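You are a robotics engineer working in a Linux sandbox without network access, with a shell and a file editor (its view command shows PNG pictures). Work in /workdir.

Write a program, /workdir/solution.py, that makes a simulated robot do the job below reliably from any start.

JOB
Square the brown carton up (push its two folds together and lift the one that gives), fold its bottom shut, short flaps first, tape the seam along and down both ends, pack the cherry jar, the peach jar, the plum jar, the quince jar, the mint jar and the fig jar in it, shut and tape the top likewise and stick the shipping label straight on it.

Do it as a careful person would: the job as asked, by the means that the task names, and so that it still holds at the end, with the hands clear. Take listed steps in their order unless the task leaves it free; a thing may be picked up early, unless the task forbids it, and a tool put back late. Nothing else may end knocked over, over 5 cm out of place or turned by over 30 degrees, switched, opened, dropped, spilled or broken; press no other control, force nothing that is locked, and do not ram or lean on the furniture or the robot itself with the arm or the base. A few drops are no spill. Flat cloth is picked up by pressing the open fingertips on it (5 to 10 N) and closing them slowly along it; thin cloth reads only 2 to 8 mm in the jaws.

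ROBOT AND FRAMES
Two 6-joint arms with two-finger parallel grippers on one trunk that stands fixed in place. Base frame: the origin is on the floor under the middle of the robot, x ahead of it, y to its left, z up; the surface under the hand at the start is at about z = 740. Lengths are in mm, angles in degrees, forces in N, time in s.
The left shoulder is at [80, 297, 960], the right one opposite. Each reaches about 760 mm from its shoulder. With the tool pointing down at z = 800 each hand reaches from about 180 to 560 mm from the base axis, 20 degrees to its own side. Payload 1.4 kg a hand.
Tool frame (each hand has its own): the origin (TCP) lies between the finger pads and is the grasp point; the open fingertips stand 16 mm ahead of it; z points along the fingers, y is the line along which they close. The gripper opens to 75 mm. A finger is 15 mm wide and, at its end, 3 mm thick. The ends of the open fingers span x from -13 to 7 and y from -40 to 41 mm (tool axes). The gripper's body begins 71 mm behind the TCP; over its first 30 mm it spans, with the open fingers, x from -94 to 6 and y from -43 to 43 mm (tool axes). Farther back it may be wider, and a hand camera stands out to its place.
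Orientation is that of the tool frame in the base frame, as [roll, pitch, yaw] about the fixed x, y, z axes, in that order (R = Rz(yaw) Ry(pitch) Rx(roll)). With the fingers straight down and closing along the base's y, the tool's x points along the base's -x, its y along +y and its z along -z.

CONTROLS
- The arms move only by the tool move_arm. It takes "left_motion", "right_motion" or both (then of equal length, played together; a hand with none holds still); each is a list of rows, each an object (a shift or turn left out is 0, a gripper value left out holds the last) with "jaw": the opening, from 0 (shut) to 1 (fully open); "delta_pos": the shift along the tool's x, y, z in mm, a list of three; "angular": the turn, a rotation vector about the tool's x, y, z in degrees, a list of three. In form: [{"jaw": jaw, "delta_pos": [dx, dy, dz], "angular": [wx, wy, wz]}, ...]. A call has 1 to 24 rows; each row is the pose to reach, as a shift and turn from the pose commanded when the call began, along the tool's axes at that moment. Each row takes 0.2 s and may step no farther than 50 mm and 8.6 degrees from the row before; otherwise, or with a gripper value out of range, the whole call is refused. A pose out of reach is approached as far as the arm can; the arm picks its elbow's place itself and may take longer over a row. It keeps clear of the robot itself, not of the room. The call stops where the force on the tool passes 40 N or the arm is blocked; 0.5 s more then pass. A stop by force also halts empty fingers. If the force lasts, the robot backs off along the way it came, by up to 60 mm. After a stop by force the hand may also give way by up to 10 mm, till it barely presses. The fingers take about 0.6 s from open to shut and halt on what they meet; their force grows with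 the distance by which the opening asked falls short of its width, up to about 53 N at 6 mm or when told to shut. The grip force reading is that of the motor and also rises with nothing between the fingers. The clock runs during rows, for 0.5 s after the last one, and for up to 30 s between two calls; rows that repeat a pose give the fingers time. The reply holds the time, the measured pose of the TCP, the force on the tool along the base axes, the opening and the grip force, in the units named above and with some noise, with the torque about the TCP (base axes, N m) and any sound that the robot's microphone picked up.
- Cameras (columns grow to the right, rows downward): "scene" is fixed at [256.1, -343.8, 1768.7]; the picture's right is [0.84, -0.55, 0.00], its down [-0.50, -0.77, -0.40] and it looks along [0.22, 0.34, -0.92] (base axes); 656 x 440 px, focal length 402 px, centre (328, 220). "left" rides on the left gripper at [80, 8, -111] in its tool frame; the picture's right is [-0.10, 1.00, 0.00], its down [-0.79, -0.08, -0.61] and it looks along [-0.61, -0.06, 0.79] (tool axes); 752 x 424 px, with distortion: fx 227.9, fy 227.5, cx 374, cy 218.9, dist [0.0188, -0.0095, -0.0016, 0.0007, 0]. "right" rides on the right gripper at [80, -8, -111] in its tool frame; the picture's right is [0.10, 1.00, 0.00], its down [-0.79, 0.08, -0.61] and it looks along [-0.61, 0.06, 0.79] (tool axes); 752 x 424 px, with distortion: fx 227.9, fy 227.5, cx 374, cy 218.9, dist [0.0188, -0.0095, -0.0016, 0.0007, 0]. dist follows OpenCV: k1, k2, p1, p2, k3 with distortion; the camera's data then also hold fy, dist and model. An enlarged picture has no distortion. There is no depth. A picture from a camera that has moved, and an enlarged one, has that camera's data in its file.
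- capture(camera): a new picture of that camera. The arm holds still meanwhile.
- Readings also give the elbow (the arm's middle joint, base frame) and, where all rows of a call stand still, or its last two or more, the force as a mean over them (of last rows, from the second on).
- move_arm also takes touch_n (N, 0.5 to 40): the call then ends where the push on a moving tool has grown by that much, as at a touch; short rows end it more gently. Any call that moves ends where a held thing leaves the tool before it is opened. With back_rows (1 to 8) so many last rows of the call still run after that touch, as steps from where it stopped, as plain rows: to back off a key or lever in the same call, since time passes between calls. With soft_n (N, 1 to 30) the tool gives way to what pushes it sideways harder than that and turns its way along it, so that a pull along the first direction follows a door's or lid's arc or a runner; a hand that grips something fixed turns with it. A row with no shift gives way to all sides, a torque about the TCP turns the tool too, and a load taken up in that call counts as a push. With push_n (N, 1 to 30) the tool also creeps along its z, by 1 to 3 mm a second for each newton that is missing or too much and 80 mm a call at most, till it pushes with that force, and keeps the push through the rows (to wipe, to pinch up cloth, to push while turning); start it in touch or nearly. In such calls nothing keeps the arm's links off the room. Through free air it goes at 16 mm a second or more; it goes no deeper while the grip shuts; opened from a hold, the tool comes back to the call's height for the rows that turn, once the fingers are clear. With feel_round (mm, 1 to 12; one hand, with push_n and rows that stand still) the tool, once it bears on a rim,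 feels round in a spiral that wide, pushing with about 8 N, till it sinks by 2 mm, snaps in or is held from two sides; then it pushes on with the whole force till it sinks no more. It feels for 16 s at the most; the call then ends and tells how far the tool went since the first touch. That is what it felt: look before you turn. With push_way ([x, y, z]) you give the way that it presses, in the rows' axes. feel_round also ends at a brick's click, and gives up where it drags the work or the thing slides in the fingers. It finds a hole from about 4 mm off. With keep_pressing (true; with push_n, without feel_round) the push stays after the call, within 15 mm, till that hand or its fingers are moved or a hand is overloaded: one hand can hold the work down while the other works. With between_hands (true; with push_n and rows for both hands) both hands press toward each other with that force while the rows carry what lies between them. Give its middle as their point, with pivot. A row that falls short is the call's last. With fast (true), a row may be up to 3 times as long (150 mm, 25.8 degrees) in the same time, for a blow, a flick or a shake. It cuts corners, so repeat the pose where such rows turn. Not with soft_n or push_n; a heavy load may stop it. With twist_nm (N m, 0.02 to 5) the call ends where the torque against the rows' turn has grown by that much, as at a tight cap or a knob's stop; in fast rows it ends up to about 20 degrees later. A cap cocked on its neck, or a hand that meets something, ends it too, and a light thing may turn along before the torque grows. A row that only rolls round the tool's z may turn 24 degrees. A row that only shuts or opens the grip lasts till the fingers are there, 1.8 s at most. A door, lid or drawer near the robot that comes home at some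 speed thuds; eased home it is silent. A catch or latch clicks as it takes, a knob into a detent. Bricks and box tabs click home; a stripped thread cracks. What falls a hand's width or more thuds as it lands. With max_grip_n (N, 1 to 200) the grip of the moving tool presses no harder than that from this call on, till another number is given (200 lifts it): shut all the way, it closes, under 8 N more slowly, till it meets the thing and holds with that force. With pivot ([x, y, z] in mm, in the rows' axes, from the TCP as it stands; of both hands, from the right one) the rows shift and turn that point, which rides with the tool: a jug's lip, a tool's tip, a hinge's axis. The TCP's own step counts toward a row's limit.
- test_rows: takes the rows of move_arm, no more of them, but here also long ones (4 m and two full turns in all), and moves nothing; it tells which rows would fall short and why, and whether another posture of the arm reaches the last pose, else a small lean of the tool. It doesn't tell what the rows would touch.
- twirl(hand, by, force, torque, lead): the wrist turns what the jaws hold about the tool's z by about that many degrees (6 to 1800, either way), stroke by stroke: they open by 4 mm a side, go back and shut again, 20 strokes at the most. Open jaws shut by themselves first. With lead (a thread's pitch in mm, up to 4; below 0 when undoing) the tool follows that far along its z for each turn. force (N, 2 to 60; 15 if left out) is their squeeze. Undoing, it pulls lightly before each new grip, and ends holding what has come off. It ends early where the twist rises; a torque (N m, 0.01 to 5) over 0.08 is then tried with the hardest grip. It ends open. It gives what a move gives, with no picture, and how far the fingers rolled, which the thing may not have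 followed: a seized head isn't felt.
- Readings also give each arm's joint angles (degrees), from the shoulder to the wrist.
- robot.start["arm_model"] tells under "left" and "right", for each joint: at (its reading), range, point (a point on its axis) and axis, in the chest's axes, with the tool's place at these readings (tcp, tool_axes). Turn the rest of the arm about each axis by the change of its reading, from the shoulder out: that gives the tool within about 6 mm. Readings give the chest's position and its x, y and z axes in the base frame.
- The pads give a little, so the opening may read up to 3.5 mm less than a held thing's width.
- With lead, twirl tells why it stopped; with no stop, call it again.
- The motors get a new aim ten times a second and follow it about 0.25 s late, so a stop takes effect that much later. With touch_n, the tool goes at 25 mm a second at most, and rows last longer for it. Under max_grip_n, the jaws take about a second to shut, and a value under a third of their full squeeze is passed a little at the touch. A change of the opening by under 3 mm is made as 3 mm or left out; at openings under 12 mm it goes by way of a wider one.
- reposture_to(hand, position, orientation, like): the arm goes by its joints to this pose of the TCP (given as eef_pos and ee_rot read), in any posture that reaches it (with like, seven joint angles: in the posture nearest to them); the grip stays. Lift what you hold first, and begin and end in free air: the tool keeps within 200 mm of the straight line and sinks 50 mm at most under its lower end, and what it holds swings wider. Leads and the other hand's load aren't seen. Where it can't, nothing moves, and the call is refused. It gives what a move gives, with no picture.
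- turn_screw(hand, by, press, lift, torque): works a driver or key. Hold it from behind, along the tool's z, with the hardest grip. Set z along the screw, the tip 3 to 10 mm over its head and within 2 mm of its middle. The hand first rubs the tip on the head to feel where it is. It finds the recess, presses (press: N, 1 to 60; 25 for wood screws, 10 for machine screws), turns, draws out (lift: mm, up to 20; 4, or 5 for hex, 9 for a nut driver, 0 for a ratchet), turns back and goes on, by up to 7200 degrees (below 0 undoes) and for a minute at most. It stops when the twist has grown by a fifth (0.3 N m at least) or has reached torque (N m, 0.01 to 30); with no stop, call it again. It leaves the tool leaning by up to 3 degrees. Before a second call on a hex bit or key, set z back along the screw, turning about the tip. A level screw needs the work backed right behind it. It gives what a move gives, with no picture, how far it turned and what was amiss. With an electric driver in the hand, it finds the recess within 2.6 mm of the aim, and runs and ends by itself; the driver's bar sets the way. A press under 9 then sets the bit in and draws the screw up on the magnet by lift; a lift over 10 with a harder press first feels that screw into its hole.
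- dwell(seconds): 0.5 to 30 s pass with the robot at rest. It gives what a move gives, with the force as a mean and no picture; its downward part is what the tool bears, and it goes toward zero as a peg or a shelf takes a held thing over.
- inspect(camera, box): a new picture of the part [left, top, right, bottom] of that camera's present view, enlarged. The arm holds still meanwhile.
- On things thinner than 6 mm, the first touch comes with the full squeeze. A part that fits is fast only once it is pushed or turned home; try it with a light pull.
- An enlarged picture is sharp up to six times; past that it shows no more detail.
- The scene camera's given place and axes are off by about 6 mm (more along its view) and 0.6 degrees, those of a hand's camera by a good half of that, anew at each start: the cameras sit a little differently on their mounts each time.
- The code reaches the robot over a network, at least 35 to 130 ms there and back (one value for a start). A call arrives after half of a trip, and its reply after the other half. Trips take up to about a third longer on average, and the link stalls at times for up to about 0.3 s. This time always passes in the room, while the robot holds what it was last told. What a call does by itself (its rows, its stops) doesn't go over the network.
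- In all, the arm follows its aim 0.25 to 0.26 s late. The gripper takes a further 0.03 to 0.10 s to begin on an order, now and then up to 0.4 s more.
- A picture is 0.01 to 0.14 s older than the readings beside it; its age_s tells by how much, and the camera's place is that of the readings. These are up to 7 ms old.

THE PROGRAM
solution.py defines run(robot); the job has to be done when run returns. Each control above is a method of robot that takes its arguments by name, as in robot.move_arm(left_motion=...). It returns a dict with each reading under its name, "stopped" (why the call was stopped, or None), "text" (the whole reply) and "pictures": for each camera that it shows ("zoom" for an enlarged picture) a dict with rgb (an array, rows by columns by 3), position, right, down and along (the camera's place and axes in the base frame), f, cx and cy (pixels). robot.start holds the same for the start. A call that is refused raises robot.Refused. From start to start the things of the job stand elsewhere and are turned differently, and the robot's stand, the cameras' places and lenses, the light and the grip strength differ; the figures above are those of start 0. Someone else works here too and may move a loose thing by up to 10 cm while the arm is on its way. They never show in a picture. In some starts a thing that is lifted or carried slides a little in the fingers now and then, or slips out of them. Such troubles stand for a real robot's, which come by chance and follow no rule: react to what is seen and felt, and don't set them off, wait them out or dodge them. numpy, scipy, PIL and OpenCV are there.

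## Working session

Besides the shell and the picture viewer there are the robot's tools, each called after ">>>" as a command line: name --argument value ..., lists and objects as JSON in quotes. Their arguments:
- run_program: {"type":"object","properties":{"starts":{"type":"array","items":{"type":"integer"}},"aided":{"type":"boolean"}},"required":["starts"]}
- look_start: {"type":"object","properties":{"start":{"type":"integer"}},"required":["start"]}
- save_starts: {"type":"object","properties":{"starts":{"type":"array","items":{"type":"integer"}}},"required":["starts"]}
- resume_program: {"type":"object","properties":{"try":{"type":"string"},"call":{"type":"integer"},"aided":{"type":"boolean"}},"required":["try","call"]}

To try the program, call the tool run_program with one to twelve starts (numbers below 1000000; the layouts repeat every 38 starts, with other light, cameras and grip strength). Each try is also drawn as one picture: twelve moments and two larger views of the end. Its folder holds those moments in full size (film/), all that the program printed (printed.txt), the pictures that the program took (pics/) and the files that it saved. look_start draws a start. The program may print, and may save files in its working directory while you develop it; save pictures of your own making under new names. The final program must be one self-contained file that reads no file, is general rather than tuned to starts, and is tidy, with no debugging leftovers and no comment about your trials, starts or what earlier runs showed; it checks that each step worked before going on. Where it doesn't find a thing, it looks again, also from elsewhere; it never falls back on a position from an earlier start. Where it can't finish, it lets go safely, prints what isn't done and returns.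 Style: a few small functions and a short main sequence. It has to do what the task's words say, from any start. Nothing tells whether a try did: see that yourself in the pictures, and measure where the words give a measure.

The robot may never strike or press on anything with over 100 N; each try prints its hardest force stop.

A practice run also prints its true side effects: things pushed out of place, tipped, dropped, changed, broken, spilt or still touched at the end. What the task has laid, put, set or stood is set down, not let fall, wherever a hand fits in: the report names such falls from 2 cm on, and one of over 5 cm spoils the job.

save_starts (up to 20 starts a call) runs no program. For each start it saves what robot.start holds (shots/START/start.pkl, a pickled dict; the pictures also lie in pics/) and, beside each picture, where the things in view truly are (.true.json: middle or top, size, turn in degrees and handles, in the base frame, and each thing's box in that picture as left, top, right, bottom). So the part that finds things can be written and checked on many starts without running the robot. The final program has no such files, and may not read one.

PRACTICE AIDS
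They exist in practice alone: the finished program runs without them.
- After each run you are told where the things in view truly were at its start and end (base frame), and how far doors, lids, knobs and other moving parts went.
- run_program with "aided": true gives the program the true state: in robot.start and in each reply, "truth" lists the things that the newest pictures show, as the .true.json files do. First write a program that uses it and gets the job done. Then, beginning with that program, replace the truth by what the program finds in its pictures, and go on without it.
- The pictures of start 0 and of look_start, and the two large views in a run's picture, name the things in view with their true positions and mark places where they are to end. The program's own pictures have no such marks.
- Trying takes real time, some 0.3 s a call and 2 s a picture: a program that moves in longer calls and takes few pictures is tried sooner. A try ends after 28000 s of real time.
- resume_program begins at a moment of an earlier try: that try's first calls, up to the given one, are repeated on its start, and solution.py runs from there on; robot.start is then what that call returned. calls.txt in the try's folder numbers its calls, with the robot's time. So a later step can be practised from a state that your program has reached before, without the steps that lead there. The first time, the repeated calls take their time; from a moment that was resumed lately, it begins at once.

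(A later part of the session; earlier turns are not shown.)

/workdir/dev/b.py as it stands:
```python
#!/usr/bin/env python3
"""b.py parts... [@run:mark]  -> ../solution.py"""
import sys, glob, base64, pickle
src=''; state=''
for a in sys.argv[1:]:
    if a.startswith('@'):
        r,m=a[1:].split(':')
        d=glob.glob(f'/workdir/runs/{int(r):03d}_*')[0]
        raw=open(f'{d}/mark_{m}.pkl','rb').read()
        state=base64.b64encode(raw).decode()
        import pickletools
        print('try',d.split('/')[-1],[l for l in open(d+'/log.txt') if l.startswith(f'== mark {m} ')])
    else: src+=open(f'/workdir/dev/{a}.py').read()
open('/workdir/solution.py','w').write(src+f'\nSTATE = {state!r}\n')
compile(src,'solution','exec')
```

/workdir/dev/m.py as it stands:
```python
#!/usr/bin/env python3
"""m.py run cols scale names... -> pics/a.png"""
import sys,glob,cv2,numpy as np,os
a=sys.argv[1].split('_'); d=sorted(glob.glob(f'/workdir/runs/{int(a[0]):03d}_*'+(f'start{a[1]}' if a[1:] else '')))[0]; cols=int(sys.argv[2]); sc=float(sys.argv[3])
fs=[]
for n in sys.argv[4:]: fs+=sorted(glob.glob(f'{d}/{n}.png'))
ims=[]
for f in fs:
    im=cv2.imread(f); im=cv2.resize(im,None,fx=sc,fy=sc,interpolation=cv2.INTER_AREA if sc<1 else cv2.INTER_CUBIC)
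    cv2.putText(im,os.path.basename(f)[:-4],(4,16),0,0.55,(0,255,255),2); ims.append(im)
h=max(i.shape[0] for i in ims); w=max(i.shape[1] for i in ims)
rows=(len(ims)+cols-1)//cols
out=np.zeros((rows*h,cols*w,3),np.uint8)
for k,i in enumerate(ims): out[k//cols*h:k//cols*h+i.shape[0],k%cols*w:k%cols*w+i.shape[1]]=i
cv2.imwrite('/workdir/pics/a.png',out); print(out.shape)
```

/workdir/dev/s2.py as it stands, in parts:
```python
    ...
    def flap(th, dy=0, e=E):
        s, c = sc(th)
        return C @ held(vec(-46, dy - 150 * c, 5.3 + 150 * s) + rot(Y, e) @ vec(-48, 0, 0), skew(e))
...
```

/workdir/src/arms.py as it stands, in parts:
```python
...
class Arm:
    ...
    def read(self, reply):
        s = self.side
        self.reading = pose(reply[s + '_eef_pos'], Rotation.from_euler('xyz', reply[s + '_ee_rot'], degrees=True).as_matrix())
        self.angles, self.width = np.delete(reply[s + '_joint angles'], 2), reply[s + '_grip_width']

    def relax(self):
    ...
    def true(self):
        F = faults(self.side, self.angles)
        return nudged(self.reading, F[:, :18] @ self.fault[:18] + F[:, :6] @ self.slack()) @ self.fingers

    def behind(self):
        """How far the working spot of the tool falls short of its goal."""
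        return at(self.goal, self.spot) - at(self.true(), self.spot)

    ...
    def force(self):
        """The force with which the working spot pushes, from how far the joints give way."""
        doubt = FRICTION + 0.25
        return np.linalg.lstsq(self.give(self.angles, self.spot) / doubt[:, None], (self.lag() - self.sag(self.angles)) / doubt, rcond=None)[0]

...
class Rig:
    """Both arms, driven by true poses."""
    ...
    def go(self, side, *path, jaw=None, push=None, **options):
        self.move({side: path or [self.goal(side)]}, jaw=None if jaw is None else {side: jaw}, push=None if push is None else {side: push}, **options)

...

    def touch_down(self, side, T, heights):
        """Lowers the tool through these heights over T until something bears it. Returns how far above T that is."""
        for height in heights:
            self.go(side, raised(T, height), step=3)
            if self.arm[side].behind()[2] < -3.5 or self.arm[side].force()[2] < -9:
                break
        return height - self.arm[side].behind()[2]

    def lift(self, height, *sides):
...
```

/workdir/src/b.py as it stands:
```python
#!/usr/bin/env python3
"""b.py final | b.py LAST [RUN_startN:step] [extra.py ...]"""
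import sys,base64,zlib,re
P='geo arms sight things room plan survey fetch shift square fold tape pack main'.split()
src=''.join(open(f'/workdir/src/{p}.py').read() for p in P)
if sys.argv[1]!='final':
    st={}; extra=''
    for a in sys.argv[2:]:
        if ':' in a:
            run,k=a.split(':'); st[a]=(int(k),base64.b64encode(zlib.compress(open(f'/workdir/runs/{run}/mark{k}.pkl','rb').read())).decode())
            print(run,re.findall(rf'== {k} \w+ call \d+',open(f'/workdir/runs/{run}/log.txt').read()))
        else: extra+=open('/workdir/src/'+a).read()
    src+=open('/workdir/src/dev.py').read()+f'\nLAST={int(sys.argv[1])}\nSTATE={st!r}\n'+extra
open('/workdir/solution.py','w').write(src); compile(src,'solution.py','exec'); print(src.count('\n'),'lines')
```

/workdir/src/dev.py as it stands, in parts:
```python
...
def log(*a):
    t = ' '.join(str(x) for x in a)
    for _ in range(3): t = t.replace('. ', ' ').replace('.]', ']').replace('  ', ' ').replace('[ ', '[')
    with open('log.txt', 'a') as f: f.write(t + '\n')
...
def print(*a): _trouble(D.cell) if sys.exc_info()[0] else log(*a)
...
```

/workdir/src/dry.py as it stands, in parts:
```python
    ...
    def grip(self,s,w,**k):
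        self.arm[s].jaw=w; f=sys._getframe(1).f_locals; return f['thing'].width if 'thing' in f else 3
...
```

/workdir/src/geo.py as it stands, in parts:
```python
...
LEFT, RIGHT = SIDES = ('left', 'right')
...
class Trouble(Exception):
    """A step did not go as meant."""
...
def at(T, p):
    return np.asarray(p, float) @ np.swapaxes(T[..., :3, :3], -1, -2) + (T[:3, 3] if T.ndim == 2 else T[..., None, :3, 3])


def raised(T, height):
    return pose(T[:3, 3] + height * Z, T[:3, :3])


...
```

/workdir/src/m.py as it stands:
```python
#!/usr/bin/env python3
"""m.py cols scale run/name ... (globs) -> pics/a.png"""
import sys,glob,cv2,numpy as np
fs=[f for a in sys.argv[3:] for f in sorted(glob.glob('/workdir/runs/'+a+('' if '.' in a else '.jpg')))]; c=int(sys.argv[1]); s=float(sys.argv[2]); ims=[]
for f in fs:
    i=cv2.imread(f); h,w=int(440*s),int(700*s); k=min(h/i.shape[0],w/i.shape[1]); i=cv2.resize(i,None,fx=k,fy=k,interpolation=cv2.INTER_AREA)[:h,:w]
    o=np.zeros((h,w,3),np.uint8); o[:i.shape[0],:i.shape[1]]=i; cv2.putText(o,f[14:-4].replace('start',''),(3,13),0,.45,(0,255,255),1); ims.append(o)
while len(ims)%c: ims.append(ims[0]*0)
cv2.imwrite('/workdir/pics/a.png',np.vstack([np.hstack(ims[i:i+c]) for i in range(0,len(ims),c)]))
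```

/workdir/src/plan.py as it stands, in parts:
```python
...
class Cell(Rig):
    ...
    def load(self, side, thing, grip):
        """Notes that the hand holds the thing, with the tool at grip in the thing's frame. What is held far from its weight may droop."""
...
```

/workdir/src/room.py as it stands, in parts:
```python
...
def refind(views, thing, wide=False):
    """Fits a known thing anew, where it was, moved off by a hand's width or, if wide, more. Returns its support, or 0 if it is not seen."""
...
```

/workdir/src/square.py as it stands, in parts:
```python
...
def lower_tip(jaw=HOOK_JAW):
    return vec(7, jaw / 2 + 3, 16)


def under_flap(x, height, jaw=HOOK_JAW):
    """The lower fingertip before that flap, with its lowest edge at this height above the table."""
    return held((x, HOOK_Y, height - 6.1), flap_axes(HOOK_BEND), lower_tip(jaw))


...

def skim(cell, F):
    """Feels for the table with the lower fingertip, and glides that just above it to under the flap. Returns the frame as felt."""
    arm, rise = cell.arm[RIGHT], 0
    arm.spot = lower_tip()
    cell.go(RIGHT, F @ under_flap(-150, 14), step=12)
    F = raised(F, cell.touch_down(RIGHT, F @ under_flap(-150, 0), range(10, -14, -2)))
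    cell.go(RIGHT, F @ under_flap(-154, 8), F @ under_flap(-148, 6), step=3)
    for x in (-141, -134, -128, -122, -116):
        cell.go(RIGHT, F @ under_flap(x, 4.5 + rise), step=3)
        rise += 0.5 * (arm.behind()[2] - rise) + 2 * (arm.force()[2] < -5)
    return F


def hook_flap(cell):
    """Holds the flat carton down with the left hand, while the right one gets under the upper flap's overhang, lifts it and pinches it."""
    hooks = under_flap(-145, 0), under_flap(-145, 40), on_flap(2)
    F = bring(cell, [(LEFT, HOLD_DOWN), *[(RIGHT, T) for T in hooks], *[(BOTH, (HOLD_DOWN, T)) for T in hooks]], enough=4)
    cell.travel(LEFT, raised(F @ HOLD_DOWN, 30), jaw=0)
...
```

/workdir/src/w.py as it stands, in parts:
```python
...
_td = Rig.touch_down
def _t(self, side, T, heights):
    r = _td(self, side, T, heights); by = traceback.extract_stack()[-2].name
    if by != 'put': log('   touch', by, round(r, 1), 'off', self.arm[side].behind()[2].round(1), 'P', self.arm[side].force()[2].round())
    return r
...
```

```bash
cd /workdir/src; ./e <<'E'
sub('arms.py', """        self.angles, self.width = np.delete(reply[s + '_joint angles'], 2), reply[s + '_grip_width']
""", """        self.angles, self.width, self.felt = np.delete(reply[s + '_joint angles'], 2), reply[s + '_grip_width'], norm(reply[s + '_force'])
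""")
sub('arms.py', '''    def touch_down(self, side, T, heights):
        """Lowers the tool through these heights over T until something bears it. Returns how far above T that is."""
        for height in heights:
            self.go(side, raised(T, height), step=3)
            if self.arm[side].behind()[2] < -3.5 or self.arm[side].force()[2] < -9:
                break
        return height - self.arm[side].behind()[2]
''', '''    def touch_down(self, side, T, heights, most=np.inf):
        """Lowers the tool through these heights over T until something bears it. Returns how far above T that is."""
        arm = self.arm[side]
        for height in heights:
            self.go(side, raised(T, height), step=3)
            if arm.behind()[2] < -3.5 or arm.force()[2] < -9 or arm.felt > most:
                break
        return height - arm.behind()[2]
''')
fn('square.py','skim','''def skim(cell, F):
    """Feels for the table with the lower fingertip, and glides that just above it to under the flap. Returns the frame as felt."""
    arm, x, rise = cell.arm[RIGHT], -152, 0
    arm.spot = lower_tip()
    cell.go(RIGHT, F @ under_flap(-150, 14), step=12)
    F = raised(F, cell.touch_down(RIGHT, F @ under_flap(-150, 0), np.arange(10, -14, -1.5), 20))
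    cell.go(RIGHT, F @ under_flap(-157, 9), step=3)
    for _ in range(12):
        height = np.interp(x, (-152, -140), (8, 4.5))
        cell.go(RIGHT, F @ under_flap(x, height + rise), step=2)
        low = arm.behind()[2] - rise
        stuck = low > height - 2.5 and (arm.force()[2] < -5 or arm.felt > 20)
        x, rise = x + 6 * (not stuck), rise + 0.7 * low + stuck
        if x > -116:
            return F
    raise Trouble('the fingertip sticks on the table')
''')
sub('w.py', "def _t(self, side, T, heights):\n    r = _td(self, side, T, heights);", "def _t(self, side, T, *heights):\n    r = _td(self, side, T, *heights);")
E
grep -n "_force\|force'" dry.py; cat dry.py | head -30; cat > y2.py <<'E'

TRIES=1
_hf = hook_flap
def square_up(cell):
    for k in range(3):
        try:
            D.rec=[]; G=_hf(cell); log('HOOKED', cell.arm[RIGHT].width, *D.rec)
            cell.grip(RIGHT, 40); return
        except Trouble as t: log('FAIL', str(t)[:70], *D.rec); return
_cc = Rig.call
def _c2(self, name, **a):
    r = _cc(self, name, **a)
    names = [f.name for f in traceback.extract_stack()]
    if name == 'move_arm' and 'skim' in names:
        A = self.arm[RIGHT]; p = at(inv(D.F), at(A.true(), A.spot)) + (0, 0, 6.1)
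        D.rec.append(f'{p[2]:.1f}/{A.felt:.0f}' if 'touch_down' in names else f'({p[0]:.0f},{p[2]:.1f},{A.felt:.0f})')
    return r
Rig.call = _c2
_sk = skim
def skim(cell, F):
    D.F = F; return _sk(cell, F)
E
./b.py 3 y2.py
```

```text
"""dry.py [seed] [starts]: plans the whole job without the simulator"""
import sys,traceback,collections
from o import *
import o
from multiprocessing import Pool
def one(a):
    run,seed=a; rng=np.random.default_rng(seed); c=state(run,1); r=c.room; r.kept=[]; r.carton.else_forms=[]
    for j in r.jars: j.__dict__.setdefault('moves',0)
    low=collections.defaultdict(lambda:99); notes=[]; n=[0]
    def move(self,paths,step=30,jaw=None,push=None,hold=0,**k):
        for s,w in (jaw or {}).items(): self.arm[s].jaw=w; self.arm[s].width=max(w,3)
        for s,p in paths.items():
            if self.arm[s].thing: self.arm[s].width=self.arm[s].thing.width
            p=[p] if isinstance(p,np.ndarray) else list(p); m=margin(s,np.array(p)).min(); who=[f.name for f in traceback.extract_stack() if f.filename=='sol' and f.name not in('go','press','lift','grip','both','roll','travel','touch_down')][-1]
            low[who+s[0]]=min(low[who+s[0]],m); self.arm[s].goal=p[-1]; self.arm[s].push=np.zeros(3)
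    Rig.move=move; Rig.call=lambda *a,**k:None; Arm.true=lambda s:s.goal; Arm.force=lambda s:np.zeros(3); Cell.view=lambda *a:None
    Rig.touch_down=lambda self,s,T,h:(self.go(s,T),0)[1]
    def grip(self,s,w,**k):
        self.arm[s].jaw=w; f=sys._getframe(1).f_locals; return f['thing'].width if 'thing' in f else 3
    Rig.grip=grip
    def see(cell):
        cell.rest(); ca=r.carton; ca.else_forms=[]
        if n[0]: ca.state=ca.state+np.r_[rng.normal(size=3)*(6,6,2),np.zeros(9)]; n[0]=0
    o.see_carton=see; o.confirm=o.locate=o.check_flap_held=lambda *a:None; o.check_gun=lambda c:True; o.label_skew=lambda *a:0; o.refind=lambda *a:1; o.check_flaps=lambda c,*a:see(c)
    if not hasattr(o,'_r'): o._r=o.roll; o._p=o.plan_shift
    o.roll=lambda *a,**k:(o._r(*a,**k),True)[1]
    def ps(*a,**k):
        x=o._p(*a,**k); n[0]=1; notes.append(f'{step.__name__[:1]}{STEPS.index(step)}{x[0].__name__[0] if x[0] else 0}{x[3]:.0f}'[1:]); return x
    o.plan_shift=ps; t=time.time()
    for step in STEPS[1:]:
2313 lines
```

```bash
cd /workdir/src; sed -i 's/Rig.touch_down=lambda self,s,T,h:/Rig.touch_down=lambda self,s,T,*h:/; s/Arm.force=lambda s:np.zeros(3);/Arm.force=lambda s:np.zeros(3); Arm.felt=0;/' dry.py
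```

```text
(no output)
```

>>> run_program --starts '[6,19,37,16,0,31]' --aided true

```text
start 6: the program ran to its end; ended at 335 s after 170 calls; force stops 0; side effects: post carton back bottom is still touched; picture: runs/111_start6/film.png
truly, at the start (base frame, mm): brown carton middle [347.0, 32.0, 742.0], turned -78.0 degrees; cherry jar middle [492.0, 348.0, 770.0], turned 148.0 degrees; brown carton inside top [309.0, 23.0, 818.0], turned -78.0 degrees; peach jar middle [389.0, 236.0, 770.0], turned 73.0 degrees; plum jar middle [452.0, 468.0, 770.0], turned 61.0 degrees; quince jar middle [390.0, 351.0, 770.0], turned 66.0 degrees; mint jar middle [296.0, 214.0, 770.0], turned -174.0 degrees; fig jar middle [568.0, 94.0, 770.0], turned 20.0 degrees; shipping label middle [600.0, -421.0, 815.0], turned -86.0 degrees; brown carton left bottom flap middle [262.0, 49.0, 748.0], turned to 0.0 degrees (shut 90.0, open 0.0); brown carton front bottom flap middle [265.0, 14.0, 742.0], turned to 0.0 degrees (shut 90.0, open 0.0); brown carton left wall middle [340.0, 66.0, 748.0], turned to 2.0 degrees (shut 90.0, open 0.0); brown carton back bottom flap middle [298.0, -132.0, 751.0], turned to 0.0 degrees (shut 90.0, open 0.0); brown carton back wall middle [380.0, -114.0, 751.0], turned to 178.0 degrees (shut 90.0, open 0.0); brown carton left top flap middle [418.0, 84.0, 748.0], turned to 0.0 degrees (shut 90.0, open 0.0); brown carton front top flap middle [429.0, 50.0, 742.0], turned to 0.0 degrees (shut 90.0, open 0.0)
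truly, at the end (base frame, mm): brown carton middle [355.0, 125.0, 742.0], turned -50.0 degrees; cherry jar middle [492.0, 348.0, 770.0], turned 148.0 degrees; brown carton inside top [324.0, 99.0, 818.0], turned -50.0 degrees; peach jar middle [275.0, 549.0, 770.0], turned 133.0 degrees; plum jar middle [452.0, 468.0, 770.0], turned 61.0 degrees; quince jar middle [390.0, 351.0, 770.0], turned 66.0 degrees; mint jar middle [332.0, 598.0, 770.0], turned -63.0 degrees; fig jar middle [393.0, 549.0, 770.0], turned -14.0 degrees; shipping label middle [600.0, -421.0, 815.0], turned -86.0 degrees; brown carton back bottom flap middle [389.0, -42.0, 765.0], turned to -21.1 degrees (shut 90.0, open 0.0); brown carton right bottom flap middle [413.0, -68.0, 744.0], turned to -0.0 degrees (shut 90.0, open 0.0); brown carton back wall middle [451.0, 10.0, 751.0], turned to 178.0 degrees (shut 90.0, open 0.0); brown carton front top flap middle [419.0, 179.0, 743.0], turned to 1.2 degrees (shut 90.0, open 0.0); brown carton left wall middle [332.0, 152.0, 748.0], turned to 2.0 degrees (shut 90.0, open 0.0); brown carton back top flap middle [515.0, 64.0, 751.0], turned to -0.6 degrees (shut 90.0, open 0.0); brown carton left top flap middle [393.0, 203.0, 749.0], turned to -0.7 degrees (shut 90.0, open 0.0)
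truly, parts that move: brown carton left bottom flap turns from 90 (shut) to 0 (open) degrees: 0 at the start, 0 to 0 on the way, 0 at the end; brown carton front bottom flap turns from 90 (shut) to 0 (open) degrees: 0 at the start, 0 to 0 on the way, 0 at the end; brown carton left wall turns from 90 (shut) to 0 (open) degrees: 2 at the start, 2 to 2 on the way, 2 at the end; brown carton back bottom flap turns from 90 (shut) to 0 (open) degrees: 0 at the start, -41.2 to 0.6 on the way, -21.1 at the end; brown carton back wall turns from 90 (shut) to 0 (open) degrees: 178 at the start, 178 to 178 on the way, 178 at the end; brown carton left top flap turns from 90 (shut) to 0 (open) degrees: 0 at the start, -0.7 to 0.4 on the way, -0.7 at the end; brown carton front top flap turns from 90 (shut) to 0 (open) degrees: 0 at the start, 0 to 1.2 on the way, 1.2 at the end; brown carton back top flap turns from 90 (shut) to 0 (open) degrees: 0 at the start, -0.6 to 0 on the way, -0.6 at the end

start 19: the program ran to its end; ended at 355 s after 180 calls; force stops 0; side effects: post carton back bottom is still touched; picture: runs/111_start19/film.png
truly, at the start (base frame, mm): brown carton middle [326.0, 8.0, 742.0], turned -56.0 degrees; cherry jar middle [320.0, 257.0, 770.0], turned -24.0 degrees; brown carton inside top [294.0, -15.0, 818.0], turned -56.0 degrees; peach jar middle [448.0, 304.0, 770.0], turned 121.0 degrees; plum jar middle [228.0, 360.0, 770.0], turned 112.0 degrees; quince jar middle [373.0, 386.0, 770.0], turned -76.0 degrees; mint jar middle [442.0, 208.0, 770.0], turned -79.0 degrees; fig jar middle [562.0, 304.0, 770.0], turned -13.0 degrees; shipping label middle [357.0, -545.0, 815.0], turned -66.0 degrees; brown carton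 left bottom flap middle [240.0, -8.0, 748.0], turned to 0.0 degrees (shut 90.0, open 0.0); brown carton front bottom flap middle [257.0, -39.0, 742.0], turned to 0.0 degrees (shut 90.0, open 0.0); brown carton left wall middle [307.0, 37.0, 748.0], turned to 2.0 degrees (shut 90.0, open 0.0); brown carton back bottom flap middle [340.0, -164.0, 751.0], turned to 0.0 degrees (shut 90.0, open 0.0); brown carton back wall middle [410.0, -117.0, 751.0], turned to 178.0 degrees (shut 90.0, open 0.0); brown carton left top flap middle [373.0, 81.0, 748.0], turned to 0.0 degrees (shut 90.0, open 0.0); brown carton front top flap middle [396.0, 54.0, 742.0], turned to 0.0 degrees (shut 90.0, open 0.0)
truly, at the end (base frame, mm): brown carton middle [331.0, 95.0, 742.0], turned -42.0 degrees; cherry jar middle [461.0, 455.0, 770.0], turned -38.0 degrees; brown carton inside top [305.0, 66.0, 819.0], turned -42.0 degrees; peach jar middle [293.0, 486.0, 770.0], turned 160.0 degrees; plum jar middle [490.0, 371.0, 770.0], turned 72.0 degrees; quince jar middle [373.0, 386.0, 770.0], turned -76.0 degrees; mint jar middle [354.0, 531.0, 770.0], turned -56.0 degrees; fig jar middle [428.0, 534.0, 770.0], turned -141.0 degrees; shipping label middle [357.0, -545.0, 815.0], turned -66.0 degrees; brown carton back bottom flap middle [388.0, -66.0, 766.0], turned to -21.3 degrees (shut 90.0, open 0.0); brown carton right bottom flap middle [415.0, -88.0, 745.0], turned to -0.0 degrees (shut 90.0, open 0.0); brown carton back wall middle [443.0, -6.0, 752.0], turned to 177.8 degrees (shut 90.0, open 0.0); brown carton front top flap middle [388.0, 157.0, 742.0], turned to 0.9 degrees (shut 90.0, open 0.0); brown carton left wall middle [305.0, 118.0, 749.0], turned to 2.2 degrees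 (shut 90.0, open 0.0); brown carton back top flap middle [499.0, 57.0, 751.0], turned to -0.4 degrees (shut 90.0, open 0.0); brown carton left top flap middle [359.0, 178.0, 749.0], turned to -0.5 degrees (shut 90.0, open 0.0)
truly, parts that move: brown carton left bottom flap turns from 90 (shut) to 0 (open) degrees: 0 at the start, 0 to 0 on the way, 0 at the end; brown carton front bottom flap turns from 90 (shut) to 0 (open) degrees: 0 at the start, 0 to 0.1 on the way, 0.1 at the end; brown carton left wall turns from 90 (shut) to 0 (open) degrees: 2 at the start, 2 to 2.2 on the way, 2.2 at the end; brown carton back bottom flap turns from 90 (shut) to 0 (open) degrees: 0 at the start, -41.5 to 0.7 on the way, -21.3 at the end; brown carton back wall turns from 90 (shut) to 0 (open) degrees: 178 at the start, 177.8 to 178 on the way, 177.8 at the end; brown carton left top flap turns from 90 (shut) to 0 (open) degrees: 0 at the start, -0.5 to 0.5 on the way, -0.5 at the end; brown carton front top flap turns from 90 (shut) to 0 (open) degrees: 0 at the start, -0.1 to 0.9 on the way, 0.9 at the end; brown carton back top flap turns from 90 (shut) to 0 (open) degrees: 0 at the start, -0.4 to 0 on the way, -0.4 at the end

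start 37: the program ran to its end; ended at 311 s after 157 calls; force stops 0; side effects: post carton back bottom is still touched; picture: runs/111_start37/film.png
truly, at the start (base frame, mm): brown carton middle [440.0, 110.0, 742.0], turned -90.0 degrees; cherry jar middle [634.0, 268.0, 770.0], turned 34.0 degrees; brown carton inside top [400.0, 110.0, 818.0], turned -90.0 degrees; peach jar middle [479.0, 336.0, 770.0], turned -90.0 degrees; plum jar middle [425.0, 478.0, 770.0], turned -170.0 degrees; quince jar middle [345.0, 316.0, 770.0], turned 68.0 degrees; mint jar middle [628.0, 180.0, 770.0], turned 109.0 degrees; fig jar middle [629.0, 368.0, 770.0], turned 34.0 degrees; shipping label middle [525.0, -390.0, 815.0], turned -90.0 degrees; brown carton back bottom flap middle [356.0, -40.0, 751.0], turned to 0.0 degrees (shut 90.0, open 0.0); brown carton right bottom flap middle [360.0, -75.0, 744.0], turned to -0.0 degrees (shut 90.0, open 0.0); brown carton left bottom flap middle [360.0, 145.0, 748.0], turned to 0.0 degrees (shut 90.0, open 0.0); brown carton front bottom flap middle [356.0, 110.0, 742.0], turned to 0.0 degrees (shut 90.0, open 0.0); brown carton back wall middle [440.0, -40.0, 751.0], turned to 178.0 degrees (shut 90.0, open 0.0); brown carton right wall middle [440.0, -75.0, 744.0], turned to 2.0 degrees (shut 90.0, open 0.0); brown carton left wall middle [440.0, 145.0, 748.0], turned to 2.0 degrees (shut 90.0, open 0.0)
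truly, at the end (base frame, mm): brown carton middle [390.0, 100.0, 742.0], turned -45.0 degrees; cherry jar middle [352.0, 587.0, 770.0], turned -6.0 degrees; brown carton inside top [363.0, 72.0, 819.0], turned -45.0 degrees; peach jar middle [479.0, 336.0, 770.0], turned -90.0 degrees; plum jar middle [425.0, 478.0, 770.0], turned -170.0 degrees; quince jar middle [345.0, 316.0, 770.0], turned 68.0 degrees; mint jar middle [409.0, 557.0, 770.0], turned -137.0 degrees; fig jar middle [289.0, 546.0, 770.0], turned 91.0 degrees; shipping label middle [525.0, -390.0, 815.0], turned -90.0 degrees; brown carton back bottom flap middle [440.0, -63.0, 766.0], turned to -21.3 degrees (shut 90.0, open 0.0); brown carton right bottom flap middle [466.0, -86.0, 746.0], turned to 0.6 degrees (shut 90.0, open 0.0); brown carton back wall middle [497.0, -5.0, 752.0], turned to 177.7 degrees (shut 90.0, open 0.0); brown carton right wall middle [522.0, -30.0, 745.0], turned to 2.3 degrees (shut 90.0, open 0.0); brown carton front top flap middle [449.0, 160.0, 742.0], turned to 0.8 degrees (shut 90.0, open 0.0); brown carton left wall middle [365.0, 125.0, 749.0], turned to 2.3 degrees (shut 90.0, open 0.0); brown carton back top flap middle [556.0, 55.0, 752.0], turned to -0.3 degrees (shut 90.0, open 0.0)
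truly, parts that move: brown carton back bottom flap turns from 90 (shut) to 0 (open) degrees: 0 at the start, -40.7 to 0.5 on the way, -21.3 at the end; brown carton right bottom flap turns from 90 (shut) to 0 (open) degrees: -0 at the start, -0.1 to 1.7 on the way, 0.6 at the end; brown carton left bottom flap turns from 90 (shut) to 0 (open) degrees: 0 at the start, 0 to 0 on the way, 0 at the end; brown carton front bottom flap turns from 90 (shut) to 0 (open) degrees: 0 at the start, 0 to 0 on the way, 0 at the end; brown carton back wall turns from 90 (shut) to 0 (open) degrees: 178 at the start, 177.7 to 178 on the way, 177.7 at the end; brown carton right wall turns from 90 (shut) to 0 (open) degrees: 2 at the start, 2 to 2.3 on the way, 2.3 at the end; brown carton left wall turns from 90 (shut) to 0 (open) degrees: 2 at the start, 2 to 2.3 on the way, 2.3 at the end; brown carton left top flap turns from 90 (shut) to 0 (open) degrees: 0 at the start, -0.2 to 0.4 on the way, -0.2 at the end

start 16: the program ran to its end; ended at 368 s after 192 calls; force stops 0; side effects: post carton back bottom is still touched; picture: runs/111_start16/film.png
truly, at the start (base frame, mm): brown carton middle [460.0, 21.0, 742.0], turned -96.0 degrees; cherry jar middle [511.0, 303.0, 770.0], turned -140.0 degrees; brown carton inside top [421.0, 25.0, 818.0], turned -96.0 degrees; peach jar middle [561.0, 182.0, 770.0], turned 13.0 degrees; plum jar middle [716.0, 39.0, 770.0], turned 118.0 degrees; quince jar middle [619.0, 299.0, 770.0], turned -37.0 degrees; mint jar middle [698.0, 206.0, 770.0], turned 126.0 degrees; fig jar middle [468.0, 186.0, 770.0], turned 0.0 degrees; shipping label middle [751.0, -509.0, 815.0], turned -107.0 degrees; brown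 carton back bottom flap middle [362.0, -120.0, 751.0], turned to 0.0 degrees (shut 90.0, open 0.0); brown carton back wall middle [446.0, -128.0, 751.0], turned to 178.0 degrees (shut 90.0, open 0.0); brown carton front bottom flap middle [377.0, 29.0, 742.0], turned to 0.0 degrees (shut 90.0, open 0.0); brown carton left bottom flap middle [384.0, 64.0, 748.0], turned to 0.0 degrees (shut 90.0, open 0.0); brown carton back top flap middle [529.0, -136.0, 751.0], turned to 0.0 degrees (shut 90.0, open 0.0); brown carton left wall middle [464.0, 56.0, 748.0], turned to 2.0 degrees (shut 90.0, open 0.0); brown carton front top flap middle [544.0, 13.0, 742.0], turned to 0.0 degrees (shut 90.0, open 0.0)
truly, at the end (base frame, mm): brown carton middle [492.0, 22.0, 742.0], turned -69.0 degrees; cherry jar middle [386.0, 399.0, 770.0], turned -45.0 degrees; brown carton inside top [456.0, 8.0, 820.0], turned -69.0 degrees; peach jar middle [464.0, 476.0, 770.0], turned 174.0 degrees; plum jar middle [494.0, 320.0, 770.0], turned -146.0 degrees; quince jar middle [506.0, 528.0, 770.0], turned -41.0 degrees; mint jar middle [385.0, 473.0, 770.0], turned 164.0 degrees; fig jar middle [477.0, 407.0, 770.0], turned 123.0 degrees; shipping label middle [751.0, -509.0, 815.0], turned -107.0 degrees; brown carton back bottom flap middle [470.0, -147.0, 767.0], turned to -21.5 degrees (shut 90.0, open 0.0); brown carton right bottom flap middle [483.0, -179.0, 746.0], turned to -0.0 degrees (shut 90.0, open 0.0); brown carton back wall middle [546.0, -118.0, 752.0], turned to 177.9 degrees (shut 90.0, open 0.0); brown carton front top flap middle [570.0, 52.0, 742.0], turned to 1.2 degrees (shut 90.0, open 0.0); brown carton left wall middle [480.0, 55.0, 749.0], turned to 2.1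 degrees (shut 90.0, open 0.0); brown carton back top flap middle [624.0, -88.0, 751.0], turned to -0.7 degrees (shut 90.0, open 0.0); brown carton left top flap middle [554.0, 84.0, 748.0], turned to -0.7 degrees (shut 90.0, open 0.0)
truly, parts that move: brown carton back bottom flap turns from 90 (shut) to 0 (open) degrees: 0 at the start, -42 to 0 on the way, -21.5 at the end; brown carton back wall turns from 90 (shut) to 0 (open) degrees: 178 at the start, 177.9 to 178 on the way, 177.9 at the end; brown carton front bottom flap turns from 90 (shut) to 0 (open) degrees: 0 at the start, 0 to 0.1 on the way, 0.1 at the end; brown carton left bottom flap turns from 90 (shut) to 0 (open) degrees: 0 at the start, 0 to 0 on the way, 0 at the end; brown carton back top flap turns from 90 (shut) to 0 (open) degrees: 0 at the start, -0.7 to 0 on the way, -0.7 at the end; brown carton left wall turns from 90 (shut) to 0 (open) degrees: 2 at the start, 2 to 2.1 on the way, 2.1 at the end; brown carton front top flap turns from 90 (shut) to 0 (open) degrees: 0 at the start, 0 to 1.2 on the way, 1.2 at the end; brown carton right bottom flap turns from 90 (shut) to 0 (open) degrees: -0 at the start, -0 to -0 on the way, -0 at the end

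start 0: the program ran to its end; ended at 332 s after 179 calls; force stops 0; side effects: post carton back bottom is still touched; picture: runs/111_start0/film.png
truly, at the start (base frame, mm): cherry jar middle [309.0, 326.0, 770.0], turned 97.0 degrees; brown carton inside top [446.0, 82.0, 818.0], turned -100.0 degrees; peach jar middle [533.0, 352.0, 770.0], turned -122.0 degrees; plum jar middle [638.0, 96.0, 770.0], turned 178.0 degrees; quince jar middle [450.0, 271.0, 770.0], turned -102.0 degrees; mint jar middle [346.0, 230.0, 770.0], turned -161.0 degrees; fig jar middle [637.0, 280.0, 770.0], turned -55.0 degrees; shipping label middle [539.0, -456.0, 815.0], turned -91.0 degrees; brown carton back bottom flap middle [376.0, -58.0, 751.0], turned to 0.0 degrees (shut 90.0, open 0.0); brown carton front bottom flap middle [402.0, 90.0, 742.0], turned to 0.0 degrees (shut 90.0, open 0.0); brown carton back wall middle [458.0, -72.0, 751.0], turned to 178.0 degrees (shut 90.0, open 0.0); brown carton left bottom flap middle [412.0, 124.0, 748.0], turned to 0.0 degrees (shut 90.0, open 0.0); brown carton left wall middle [491.0, 110.0, 748.0], turned to 2.0 degrees (shut 90.0, open 0.0); brown carton back top flap middle [541.0, -87.0, 751.0], turned to 0.0 degrees (shut 90.0, open 0.0); brown carton front top flap middle [567.0, 60.0, 742.0], turned to 0.0 degrees (shut 90.0, open 0.0); brown carton left top flap middle [570.0, 96.0, 748.0], turned to 0.0 degrees (shut 90.0, open 0.0)
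truly, at the end (base frame, mm): brown carton middle [445.0, 69.0, 742.0], turned -59.0 degrees; cherry jar middle [309.0, 326.0, 770.0], turned 97.0 degrees; brown carton inside top [411.0, 48.0, 818.0], turned -59.0 degrees; plum jar middle [400.0, 557.0, 770.0], turned -67.0 degrees; quince jar middle [468.0, 394.0, 770.0], turned -130.0 degrees; mint jar middle [450.0, 477.0, 770.0], turned -169.0 degrees; shipping label middle [539.0, -456.0, 815.0], turned -91.0 degrees; brown carton back bottom flap middle [453.0, -101.0, 765.0], turned to -21.7 degrees (shut 90.0, open 0.0); brown carton right bottom flap middle [472.0, -131.0, 744.0], turned to 0.0 degrees (shut 90.0, open 0.0); brown carton back wall middle [522.0, -59.0, 751.0], turned to 178.0 degrees (shut 90.0, open 0.0); brown carton left wall middle [427.0, 99.0, 748.0], turned to 2.0 degrees (shut 90.0, open 0.0); brown carton front top flap middle [517.0, 112.0, 742.0], turned to 0.5 degrees (shut 90.0, open 0.0); brown carton front bottom flap middle [373.0, 26.0, 742.0], turned to 0.1 degrees (shut 90.0, open 0.0); brown carton left top flap middle [495.0, 140.0, 748.0], turned to -0.1 degrees (shut 90.0, open 0.0); brown carton back top flap middle [594.0, -16.0, 751.0], turned to -0.0 degrees (shut 90.0, open 0.0); brown carton left bottom flap middle [358.0, 58.0, 748.0], turned to 0.0 degrees (shut 90.0, open 0.0)
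truly, parts that move: brown carton back bottom flap turns from 90 (shut) to 0 (open) degrees: 0 at the start, -42.3 to 0.3 on the way, -21.7 at the end; brown carton front bottom flap turns from 90 (shut) to 0 (open) degrees: 0 at the start, 0 to 0.1 on the way, 0.1 at the end; brown carton back wall turns from 90 (shut) to 0 (open) degrees: 178 at the start, 178 to 178 on the way, 178 at the end; brown carton left bottom flap turns from 90 (shut) to 0 (open) degrees: 0 at the start, 0 to 0 on the way, 0 at the end; brown carton left wall turns from 90 (shut) to 0 (open) degrees: 2 at the start, 2 to 2 on the way, 2 at the end; brown carton back top flap turns from 90 (shut) to 0 (open) degrees: 0 at the start, 0 to 0 on the way, -0 at the end; brown carton front top flap turns from 90 (shut) to 0 (open) degrees: 0 at the start, 0 to 0.5 on the way, 0.5 at the end; brown carton left top flap turns from 90 (shut) to 0 (open) degrees: 0 at the start, -0.1 to 0.1 on the way, -0.1 at the end

start 31: the program ran to its end; ended at 197 s after 99 calls; force stops 0; side effects: none; picture: runs/111_start31/film.png
truly, at the start (base frame, mm): brown carton middle [507.0, 46.0, 742.0], turned -80.0 degrees; cherry jar middle [387.0, 243.0, 770.0], turned -21.0 degrees; brown carton inside top [468.0, 39.0, 818.0], turned -80.0 degrees; peach jar middle [287.0, 246.0, 770.0], turned 68.0 degrees; plum jar middle [432.0, 375.0, 770.0], turned 108.0 degrees; quince jar middle [567.0, 218.0, 770.0], turned 20.0 degrees; mint jar middle [651.0, 327.0, 770.0], turned -160.0 degrees; fig jar middle [539.0, 438.0, 770.0], turned 44.0 degrees; shipping label middle [530.0, -473.0, 815.0], turned -108.0 degrees; brown carton front bottom flap middle [424.0, 31.0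, 742.0], turned to 0.0 degrees (shut 90.0, open 0.0); brown carton back bottom flap middle [450.0, -116.0, 751.0], turned to 0.0 degrees (shut 90.0, open 0.0); brown carton left bottom flap middle [422.0, 67.0, 748.0], turned to 0.0 degrees (shut 90.0, open 0.0); brown carton left wall middle [501.0, 80.0, 748.0], turned to 2.0 degrees (shut 90.0, open 0.0); brown carton back wall middle [532.0, -102.0, 751.0], turned to 178.0 degrees (shut 90.0, open 0.0); red tape gun middle [465.0, -307.0, 769.0], turned -3.0 degrees; brown carton left top flap middle [580.0, 94.0, 748.0], turned to 0.0 degrees (shut 90.0, open 0.0)
truly, at the end (base frame, mm): cherry jar middle [387.0, 243.0, 770.0], turned -21.0 degrees; brown carton inside top [468.0, 39.0, 818.0], turned -80.0 degrees; peach jar middle [287.0, 246.0, 770.0], turned 68.0 degrees; plum jar middle [432.0, 375.0, 770.0], turned 108.0 degrees; quince jar middle [318.0, 586.0, 770.0], turned 15.0 degrees; mint jar middle [372.0, 543.0, 770.0], turned -125.0 degrees; fig jar middle [496.0, 471.0, 765.0], turned 53.0 degrees; shipping label middle [530.0, -473.0, 815.0], turned -108.0 degrees; brown carton back bottom flap middle [450.0, -116.0, 751.0], turned to 0.0 degrees (shut 90.0, open 0.0); red tape gun middle [465.0, -307.0, 769.0], turned -3.0 degrees; brown carton right bottom flap middle [460.0, -150.0, 744.0], turned to -0.0 degrees (shut 90.0, open 0.0); ball of twine middle [820.0, 560.0, 775.0], turned -90.0 degrees; brown carton left wall middle [501.0, 80.0, 748.0], turned to 2.0 degrees (shut 90.0, open 0.0); brown carton left top flap middle [580.0, 94.0, 748.0], turned to 0.0 degrees (shut 90.0, open 0.0); brown carton back wall middle [532.0, -102.0, 751.0], turned to 178.0 degrees (shut 90.0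, open 0.0); brown carton left bottom flap middle [422.0, 67.0, 748.0], turned to 0.0 degrees (shut 90.0, open 0.0)
truly, parts that move: brown carton front bottom flap turns from 90 (shut) to 0 (open) degrees: 0 at the start, 0 to 0 on the way, 0 at the end; brown carton back bottom flap turns from 90 (shut) to 0 (open) degrees: 0 at the start, 0 to 0 on the way, 0 at the end; brown carton left bottom flap turns from 90 (shut) to 0 (open) degrees: 0 at the start, 0 to 0 on the way, 0 at the end; brown carton left wall turns from 90 (shut) to 0 (open) degrees: 2 at the start, 2 to 2 on the way, 2 at the end; brown carton back wall turns from 90 (shut) to 0 (open) degrees: 178 at the start, 178 to 178 on the way, 178 at the end; brown carton left top flap turns from 90 (shut) to 0 (open) degrees: 0 at the start, 0 to 0 on the way, 0 at the end; brown carton right bottom flap turns from 90 (shut) to 0 (open) degrees: -0 at the start, -0 to -0 on the way, -0 at the end; brown carton front top flap turns from 90 (shut) to 0 (open) degrees: 0 at the start, 0 to 0 on the way, 0 at the end
```

```bash
cd /workdir/runs; grep -E "HOOKED|FAIL|TROUBLE|STOP" 111*/log.txt | cut -c1-330
```

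```text
111_start0/log.txt:HOOKED 2.5 (-150,13.5,3) 10.5/5 8.8/5 7.1/5 5.1/5 4.2/5 3.1/5 1.8/10 2.0/21 (-160,9.2,7) (-153,8.4,5) (-147,6.6,3) (-141,5.3,6) (-136,4.7,4) (-129,5.2,5) (-124,4.4,5) (-118,3.7,2)
111_start16/log.txt:HOOKED 2.5 (-152,13.4,5) 9.7/5 7.2/5 5.5/6 4.1/4 3.4/6 1.9/6 0.1/15 0.0/20 (-160,7.5,7) (-154,5.4,5) (-147,6.4,4) (-140,6.0,5) (-134,3.1,5) (-130,3.0,2) (-124,4.4,3) (-120,2.9,20)
111_start19/log.txt:HOOKED 2.7 (-151,14.4,4) 10.5/5 8.8/4 6.3/5 4.7/5 4.1/4 3.5/13 3.7/20 (-161,11.0,8) (-154,8.2,5) (-150,6.3,4) (-142,8.1,4) (-137,6.3,5) (-131,6.5,5) (-124,6.1,6) (-119,6.4,5)
111_start31/log.txt:TROUBLE 1 the jar does not keep still take:1215 < move_jar:1301 < clear_jars:1308
111_start31/log.txt:FAILED AssertionError() 
111_start37/log.txt:HOOKED 2.5 (-150,14.4,4) 10.8/5 8.9/4 7.5/5 5.6/6 3.2/5 1.9/6 1.2/6 0.9/6 0.8/15 0.8/22 (-161,8.3,7) (-156,3.8,5) (-150,4.8,3) (-143,2.9,5) (-138,2.3,4) (-132,4.3,4) (-125,3.6,6) (-122,1.5,6)
111_start6/log.txt:HOOKED 2.8 (-151,13.9,4) 10.8/5 8.7/5 6.7/5 5.1/5 4.7/6 3.0/5 0.9/4 0.1/5 -0.4/9 -0.3/22 (-160,6.2,6) (-154,4.2,4) (-147,4.6,4) (-143,0.8,11) (-143,0.0,28) (-137,6.5,2) (-133,1.5,5) (-123,5.4,2) (-116,4.3,4)
```

```bash
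cd /workdir/src; cat /workdir/runs/111_start31/log.txt | cut -c1-250; python3 - <<'E'
import pickle
f=open('/workdir/runs/111_start31/refind.pkl','rb')
while True:
    try: d=pickle.load(f)
    except EOFError: break
    if d['n']>50: print(d['n'],d['by'],d['name'],d['before'].round(),d['after'].round(),round(d['found'],2),{k[:3]:[round(x) for x in v['centre']] for k,v in d['truth'].items() if 'fig' in k}, d['views'][0]['tool'][:3,3].round())
E
./m.py 2 0.9 111_start31/v1_0 111_start31/v1_1 111_start31/v1_2 111_start31/v1_3
```

```text
== 0 survey call 0 t 0
 c [529 -33 10] b [704 -87 9] g [511 -302 -3] l [537 -474 -18] edge 255 [[400.0, 240.0], [550.0, 429.0], [446.0, 371.0], [303.0, 242.0], [575.0, 213.0], [657.0, 318.0]]
== 1 clear_jars call 51 t 99
 put jar l [678 322 0] -> [405 545 33] w 48.6
 put jar l [584 216 0] -> [345 590 -5] w 48.6
TROUBLE 1 the jar does not keep still take:1215 < move_jar:1301 < clear_jars:1308
 [97] | l [485 443 969] off [4 2 -2] P[-0 -1 4] w67.6 | r [281 -227 1072] off [1 2 4] P[1 1 -1] w0.0
 [98] tr1 est [529 -33 10 178 0 0 0 0] sup [] bbf:0 bw:178 lbf:0 ltf:0 lw:2
 truth {'cherry': [387.0, 243.0, 770.0], 'peach': [287.0, 246.0, 770.0], 'plum': [432.0, 375.0, 770.0], 'quince': [318.0, 586.0, 770.0], 'mint': [372.0, 543.0, 770.0], 'fig': [496.0, 471.0, 765.0], 'label': [530.0, -473.0, 815.0], 'gun': [465.0, -307
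FAILED AssertionError() 
 [98] | l [485 443 969] off [4 2 -2] P[-0 -1 4] w67.6 | r [281 -227 1072] off [1 2 4] P[1 1 -1] w0.0
 [99] fail est [529 -33 10 178 0 0 0 0] sup [] bbf:0 bw:178 lbf:0 ltf:0 lw:2Traceback (most recent call last):
  File "<stdin>", line 2, in <module>
FileNotFoundError: [Errno 2] No such file or directory: '/workdir/runs/111_start31/refind.pkl'
```

View /workdir/pics/a.png

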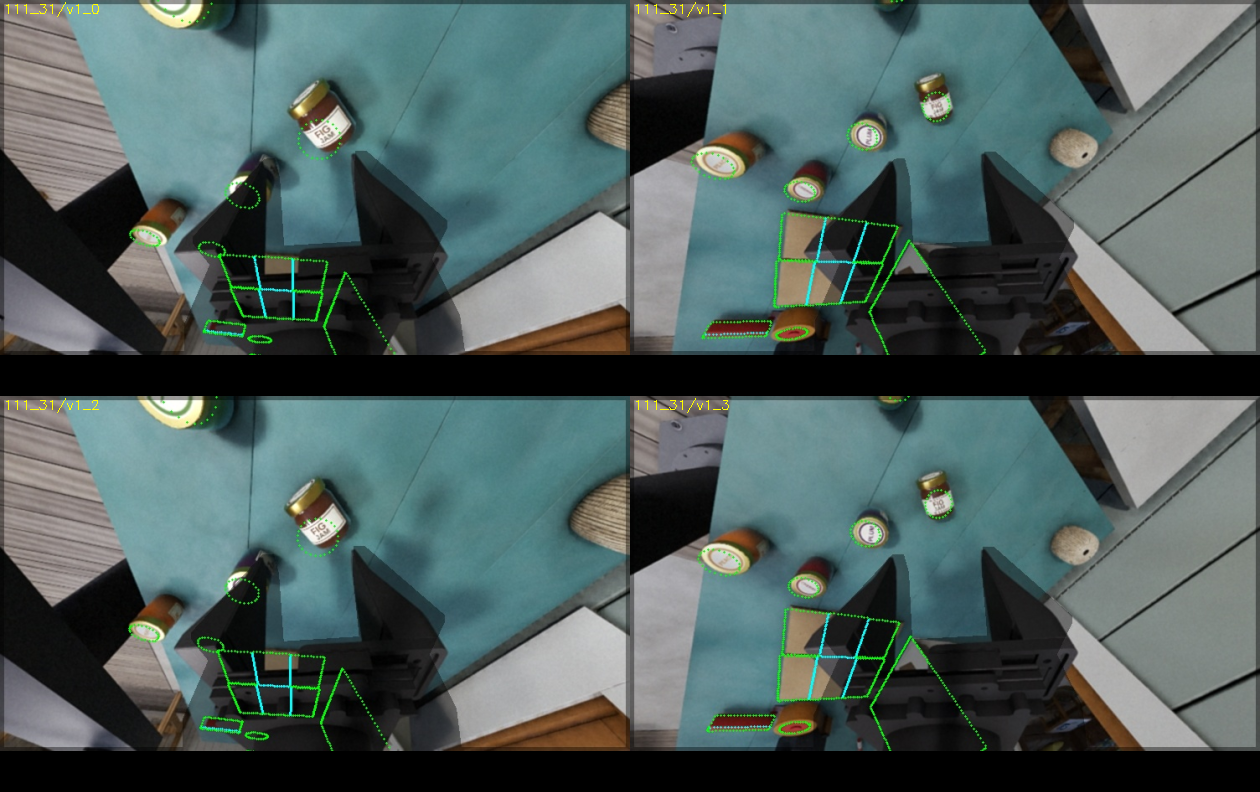

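```bash
cd /workdir/src; ls /workdir/runs/111_start31/pics/*.png | tail -14 | xargs -n1 basename | tr '\n' ' '; sed -n '50,99p' /workdir/runs/111_start31/calls.txt | awk '{printf "%s:%s:%s ", $1,$2,substr($4,1,4)}'; ls /workdir/runs/111_start31/film; cat m.py
```

```text
067_left.png 069_left.png 084_left.png 100_left.png 102_left.png 105_left.png 107_left.png 109_left.png 111_left.png 113_left.png 116_left.png 118_left.png 119_zoom.png 120_zoom.png 50:98.0:move 51:99.0:move 52:128.9:move 53:129.1:capt 54:130.1:move 55:130.2:capt 56:132.3:move 57:133.9:move 58:135.0:move 59:140.7:move 60:141.9:move 61:142.9:move 62:144.0:move 63:145.4:move 64:146.8:move 65:148.2:move 66:149.7:move 67:152.7:move 68:152.8:capt 69:154.9:move 70:156.5:move 71:157.5:move 72:164.9:move 73:166.1:move 74:167.1:move 75:168.2:move 76:169.6:move 77:171.0:move 78:172.4:move 79:173.8:move 80:177.1:move 81:177.2:capt 82:179.5:move 83:179.6:capt 84:184.1:move 85:184.2:capt 86:186.5:move 87:186.6:capt 88:188.3:move 89:188.4:capt 90:190.6:move 91:190.7:capt 92:192.7:move 93:192.8:capt 94:194.7:move 95:194.8:capt 96:196.8:move 97:196.9:capt 98:197.0:insp 99:197.3:insp 00_0s.png
01_14s.png
02_29s.png
03_42s.png
04_61s.png
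05_75s.png
06_89s.png
07_129s.png
08_148s.png
09_165s.png
10_184s.png
11_197s.png
#!/usr/bin/env python3
"""m.py cols scale run/name ... (globs) -> pics/a.png"""
import sys,glob,cv2,numpy as np
fs=[f for a in sys.argv[3:] for f in sorted(glob.glob('/workdir/runs/'+a+('' if '.' in a else '.jpg')))]; c=int(sys.argv[1]); s=float(sys.argv[2]); ims=[]
for f in fs:
    i=cv2.imread(f); h,w=int(440*s),int(700*s); k=min(h/i.shape[0],w/i.shape[1]); i=cv2.resize(i,None,fx=k,fy=k,interpolation=cv2.INTER_AREA)[:h,:w]
    o=np.zeros((h,w,3),np.uint8); o[:i.shape[0],:i.shape[1]]=i; cv2.putText(o,f[14:-4].replace('start',''),(3,13),0,.45,(0,255,255),1); ims.append(o)
while len(ims)%c: ims.append(ims[0]*0)
cv2.imwrite('/workdir/pics/a.png',np.vstack([np.hstack(ims[i:i+c]) for i in range(0,len(ims),c)]))
```

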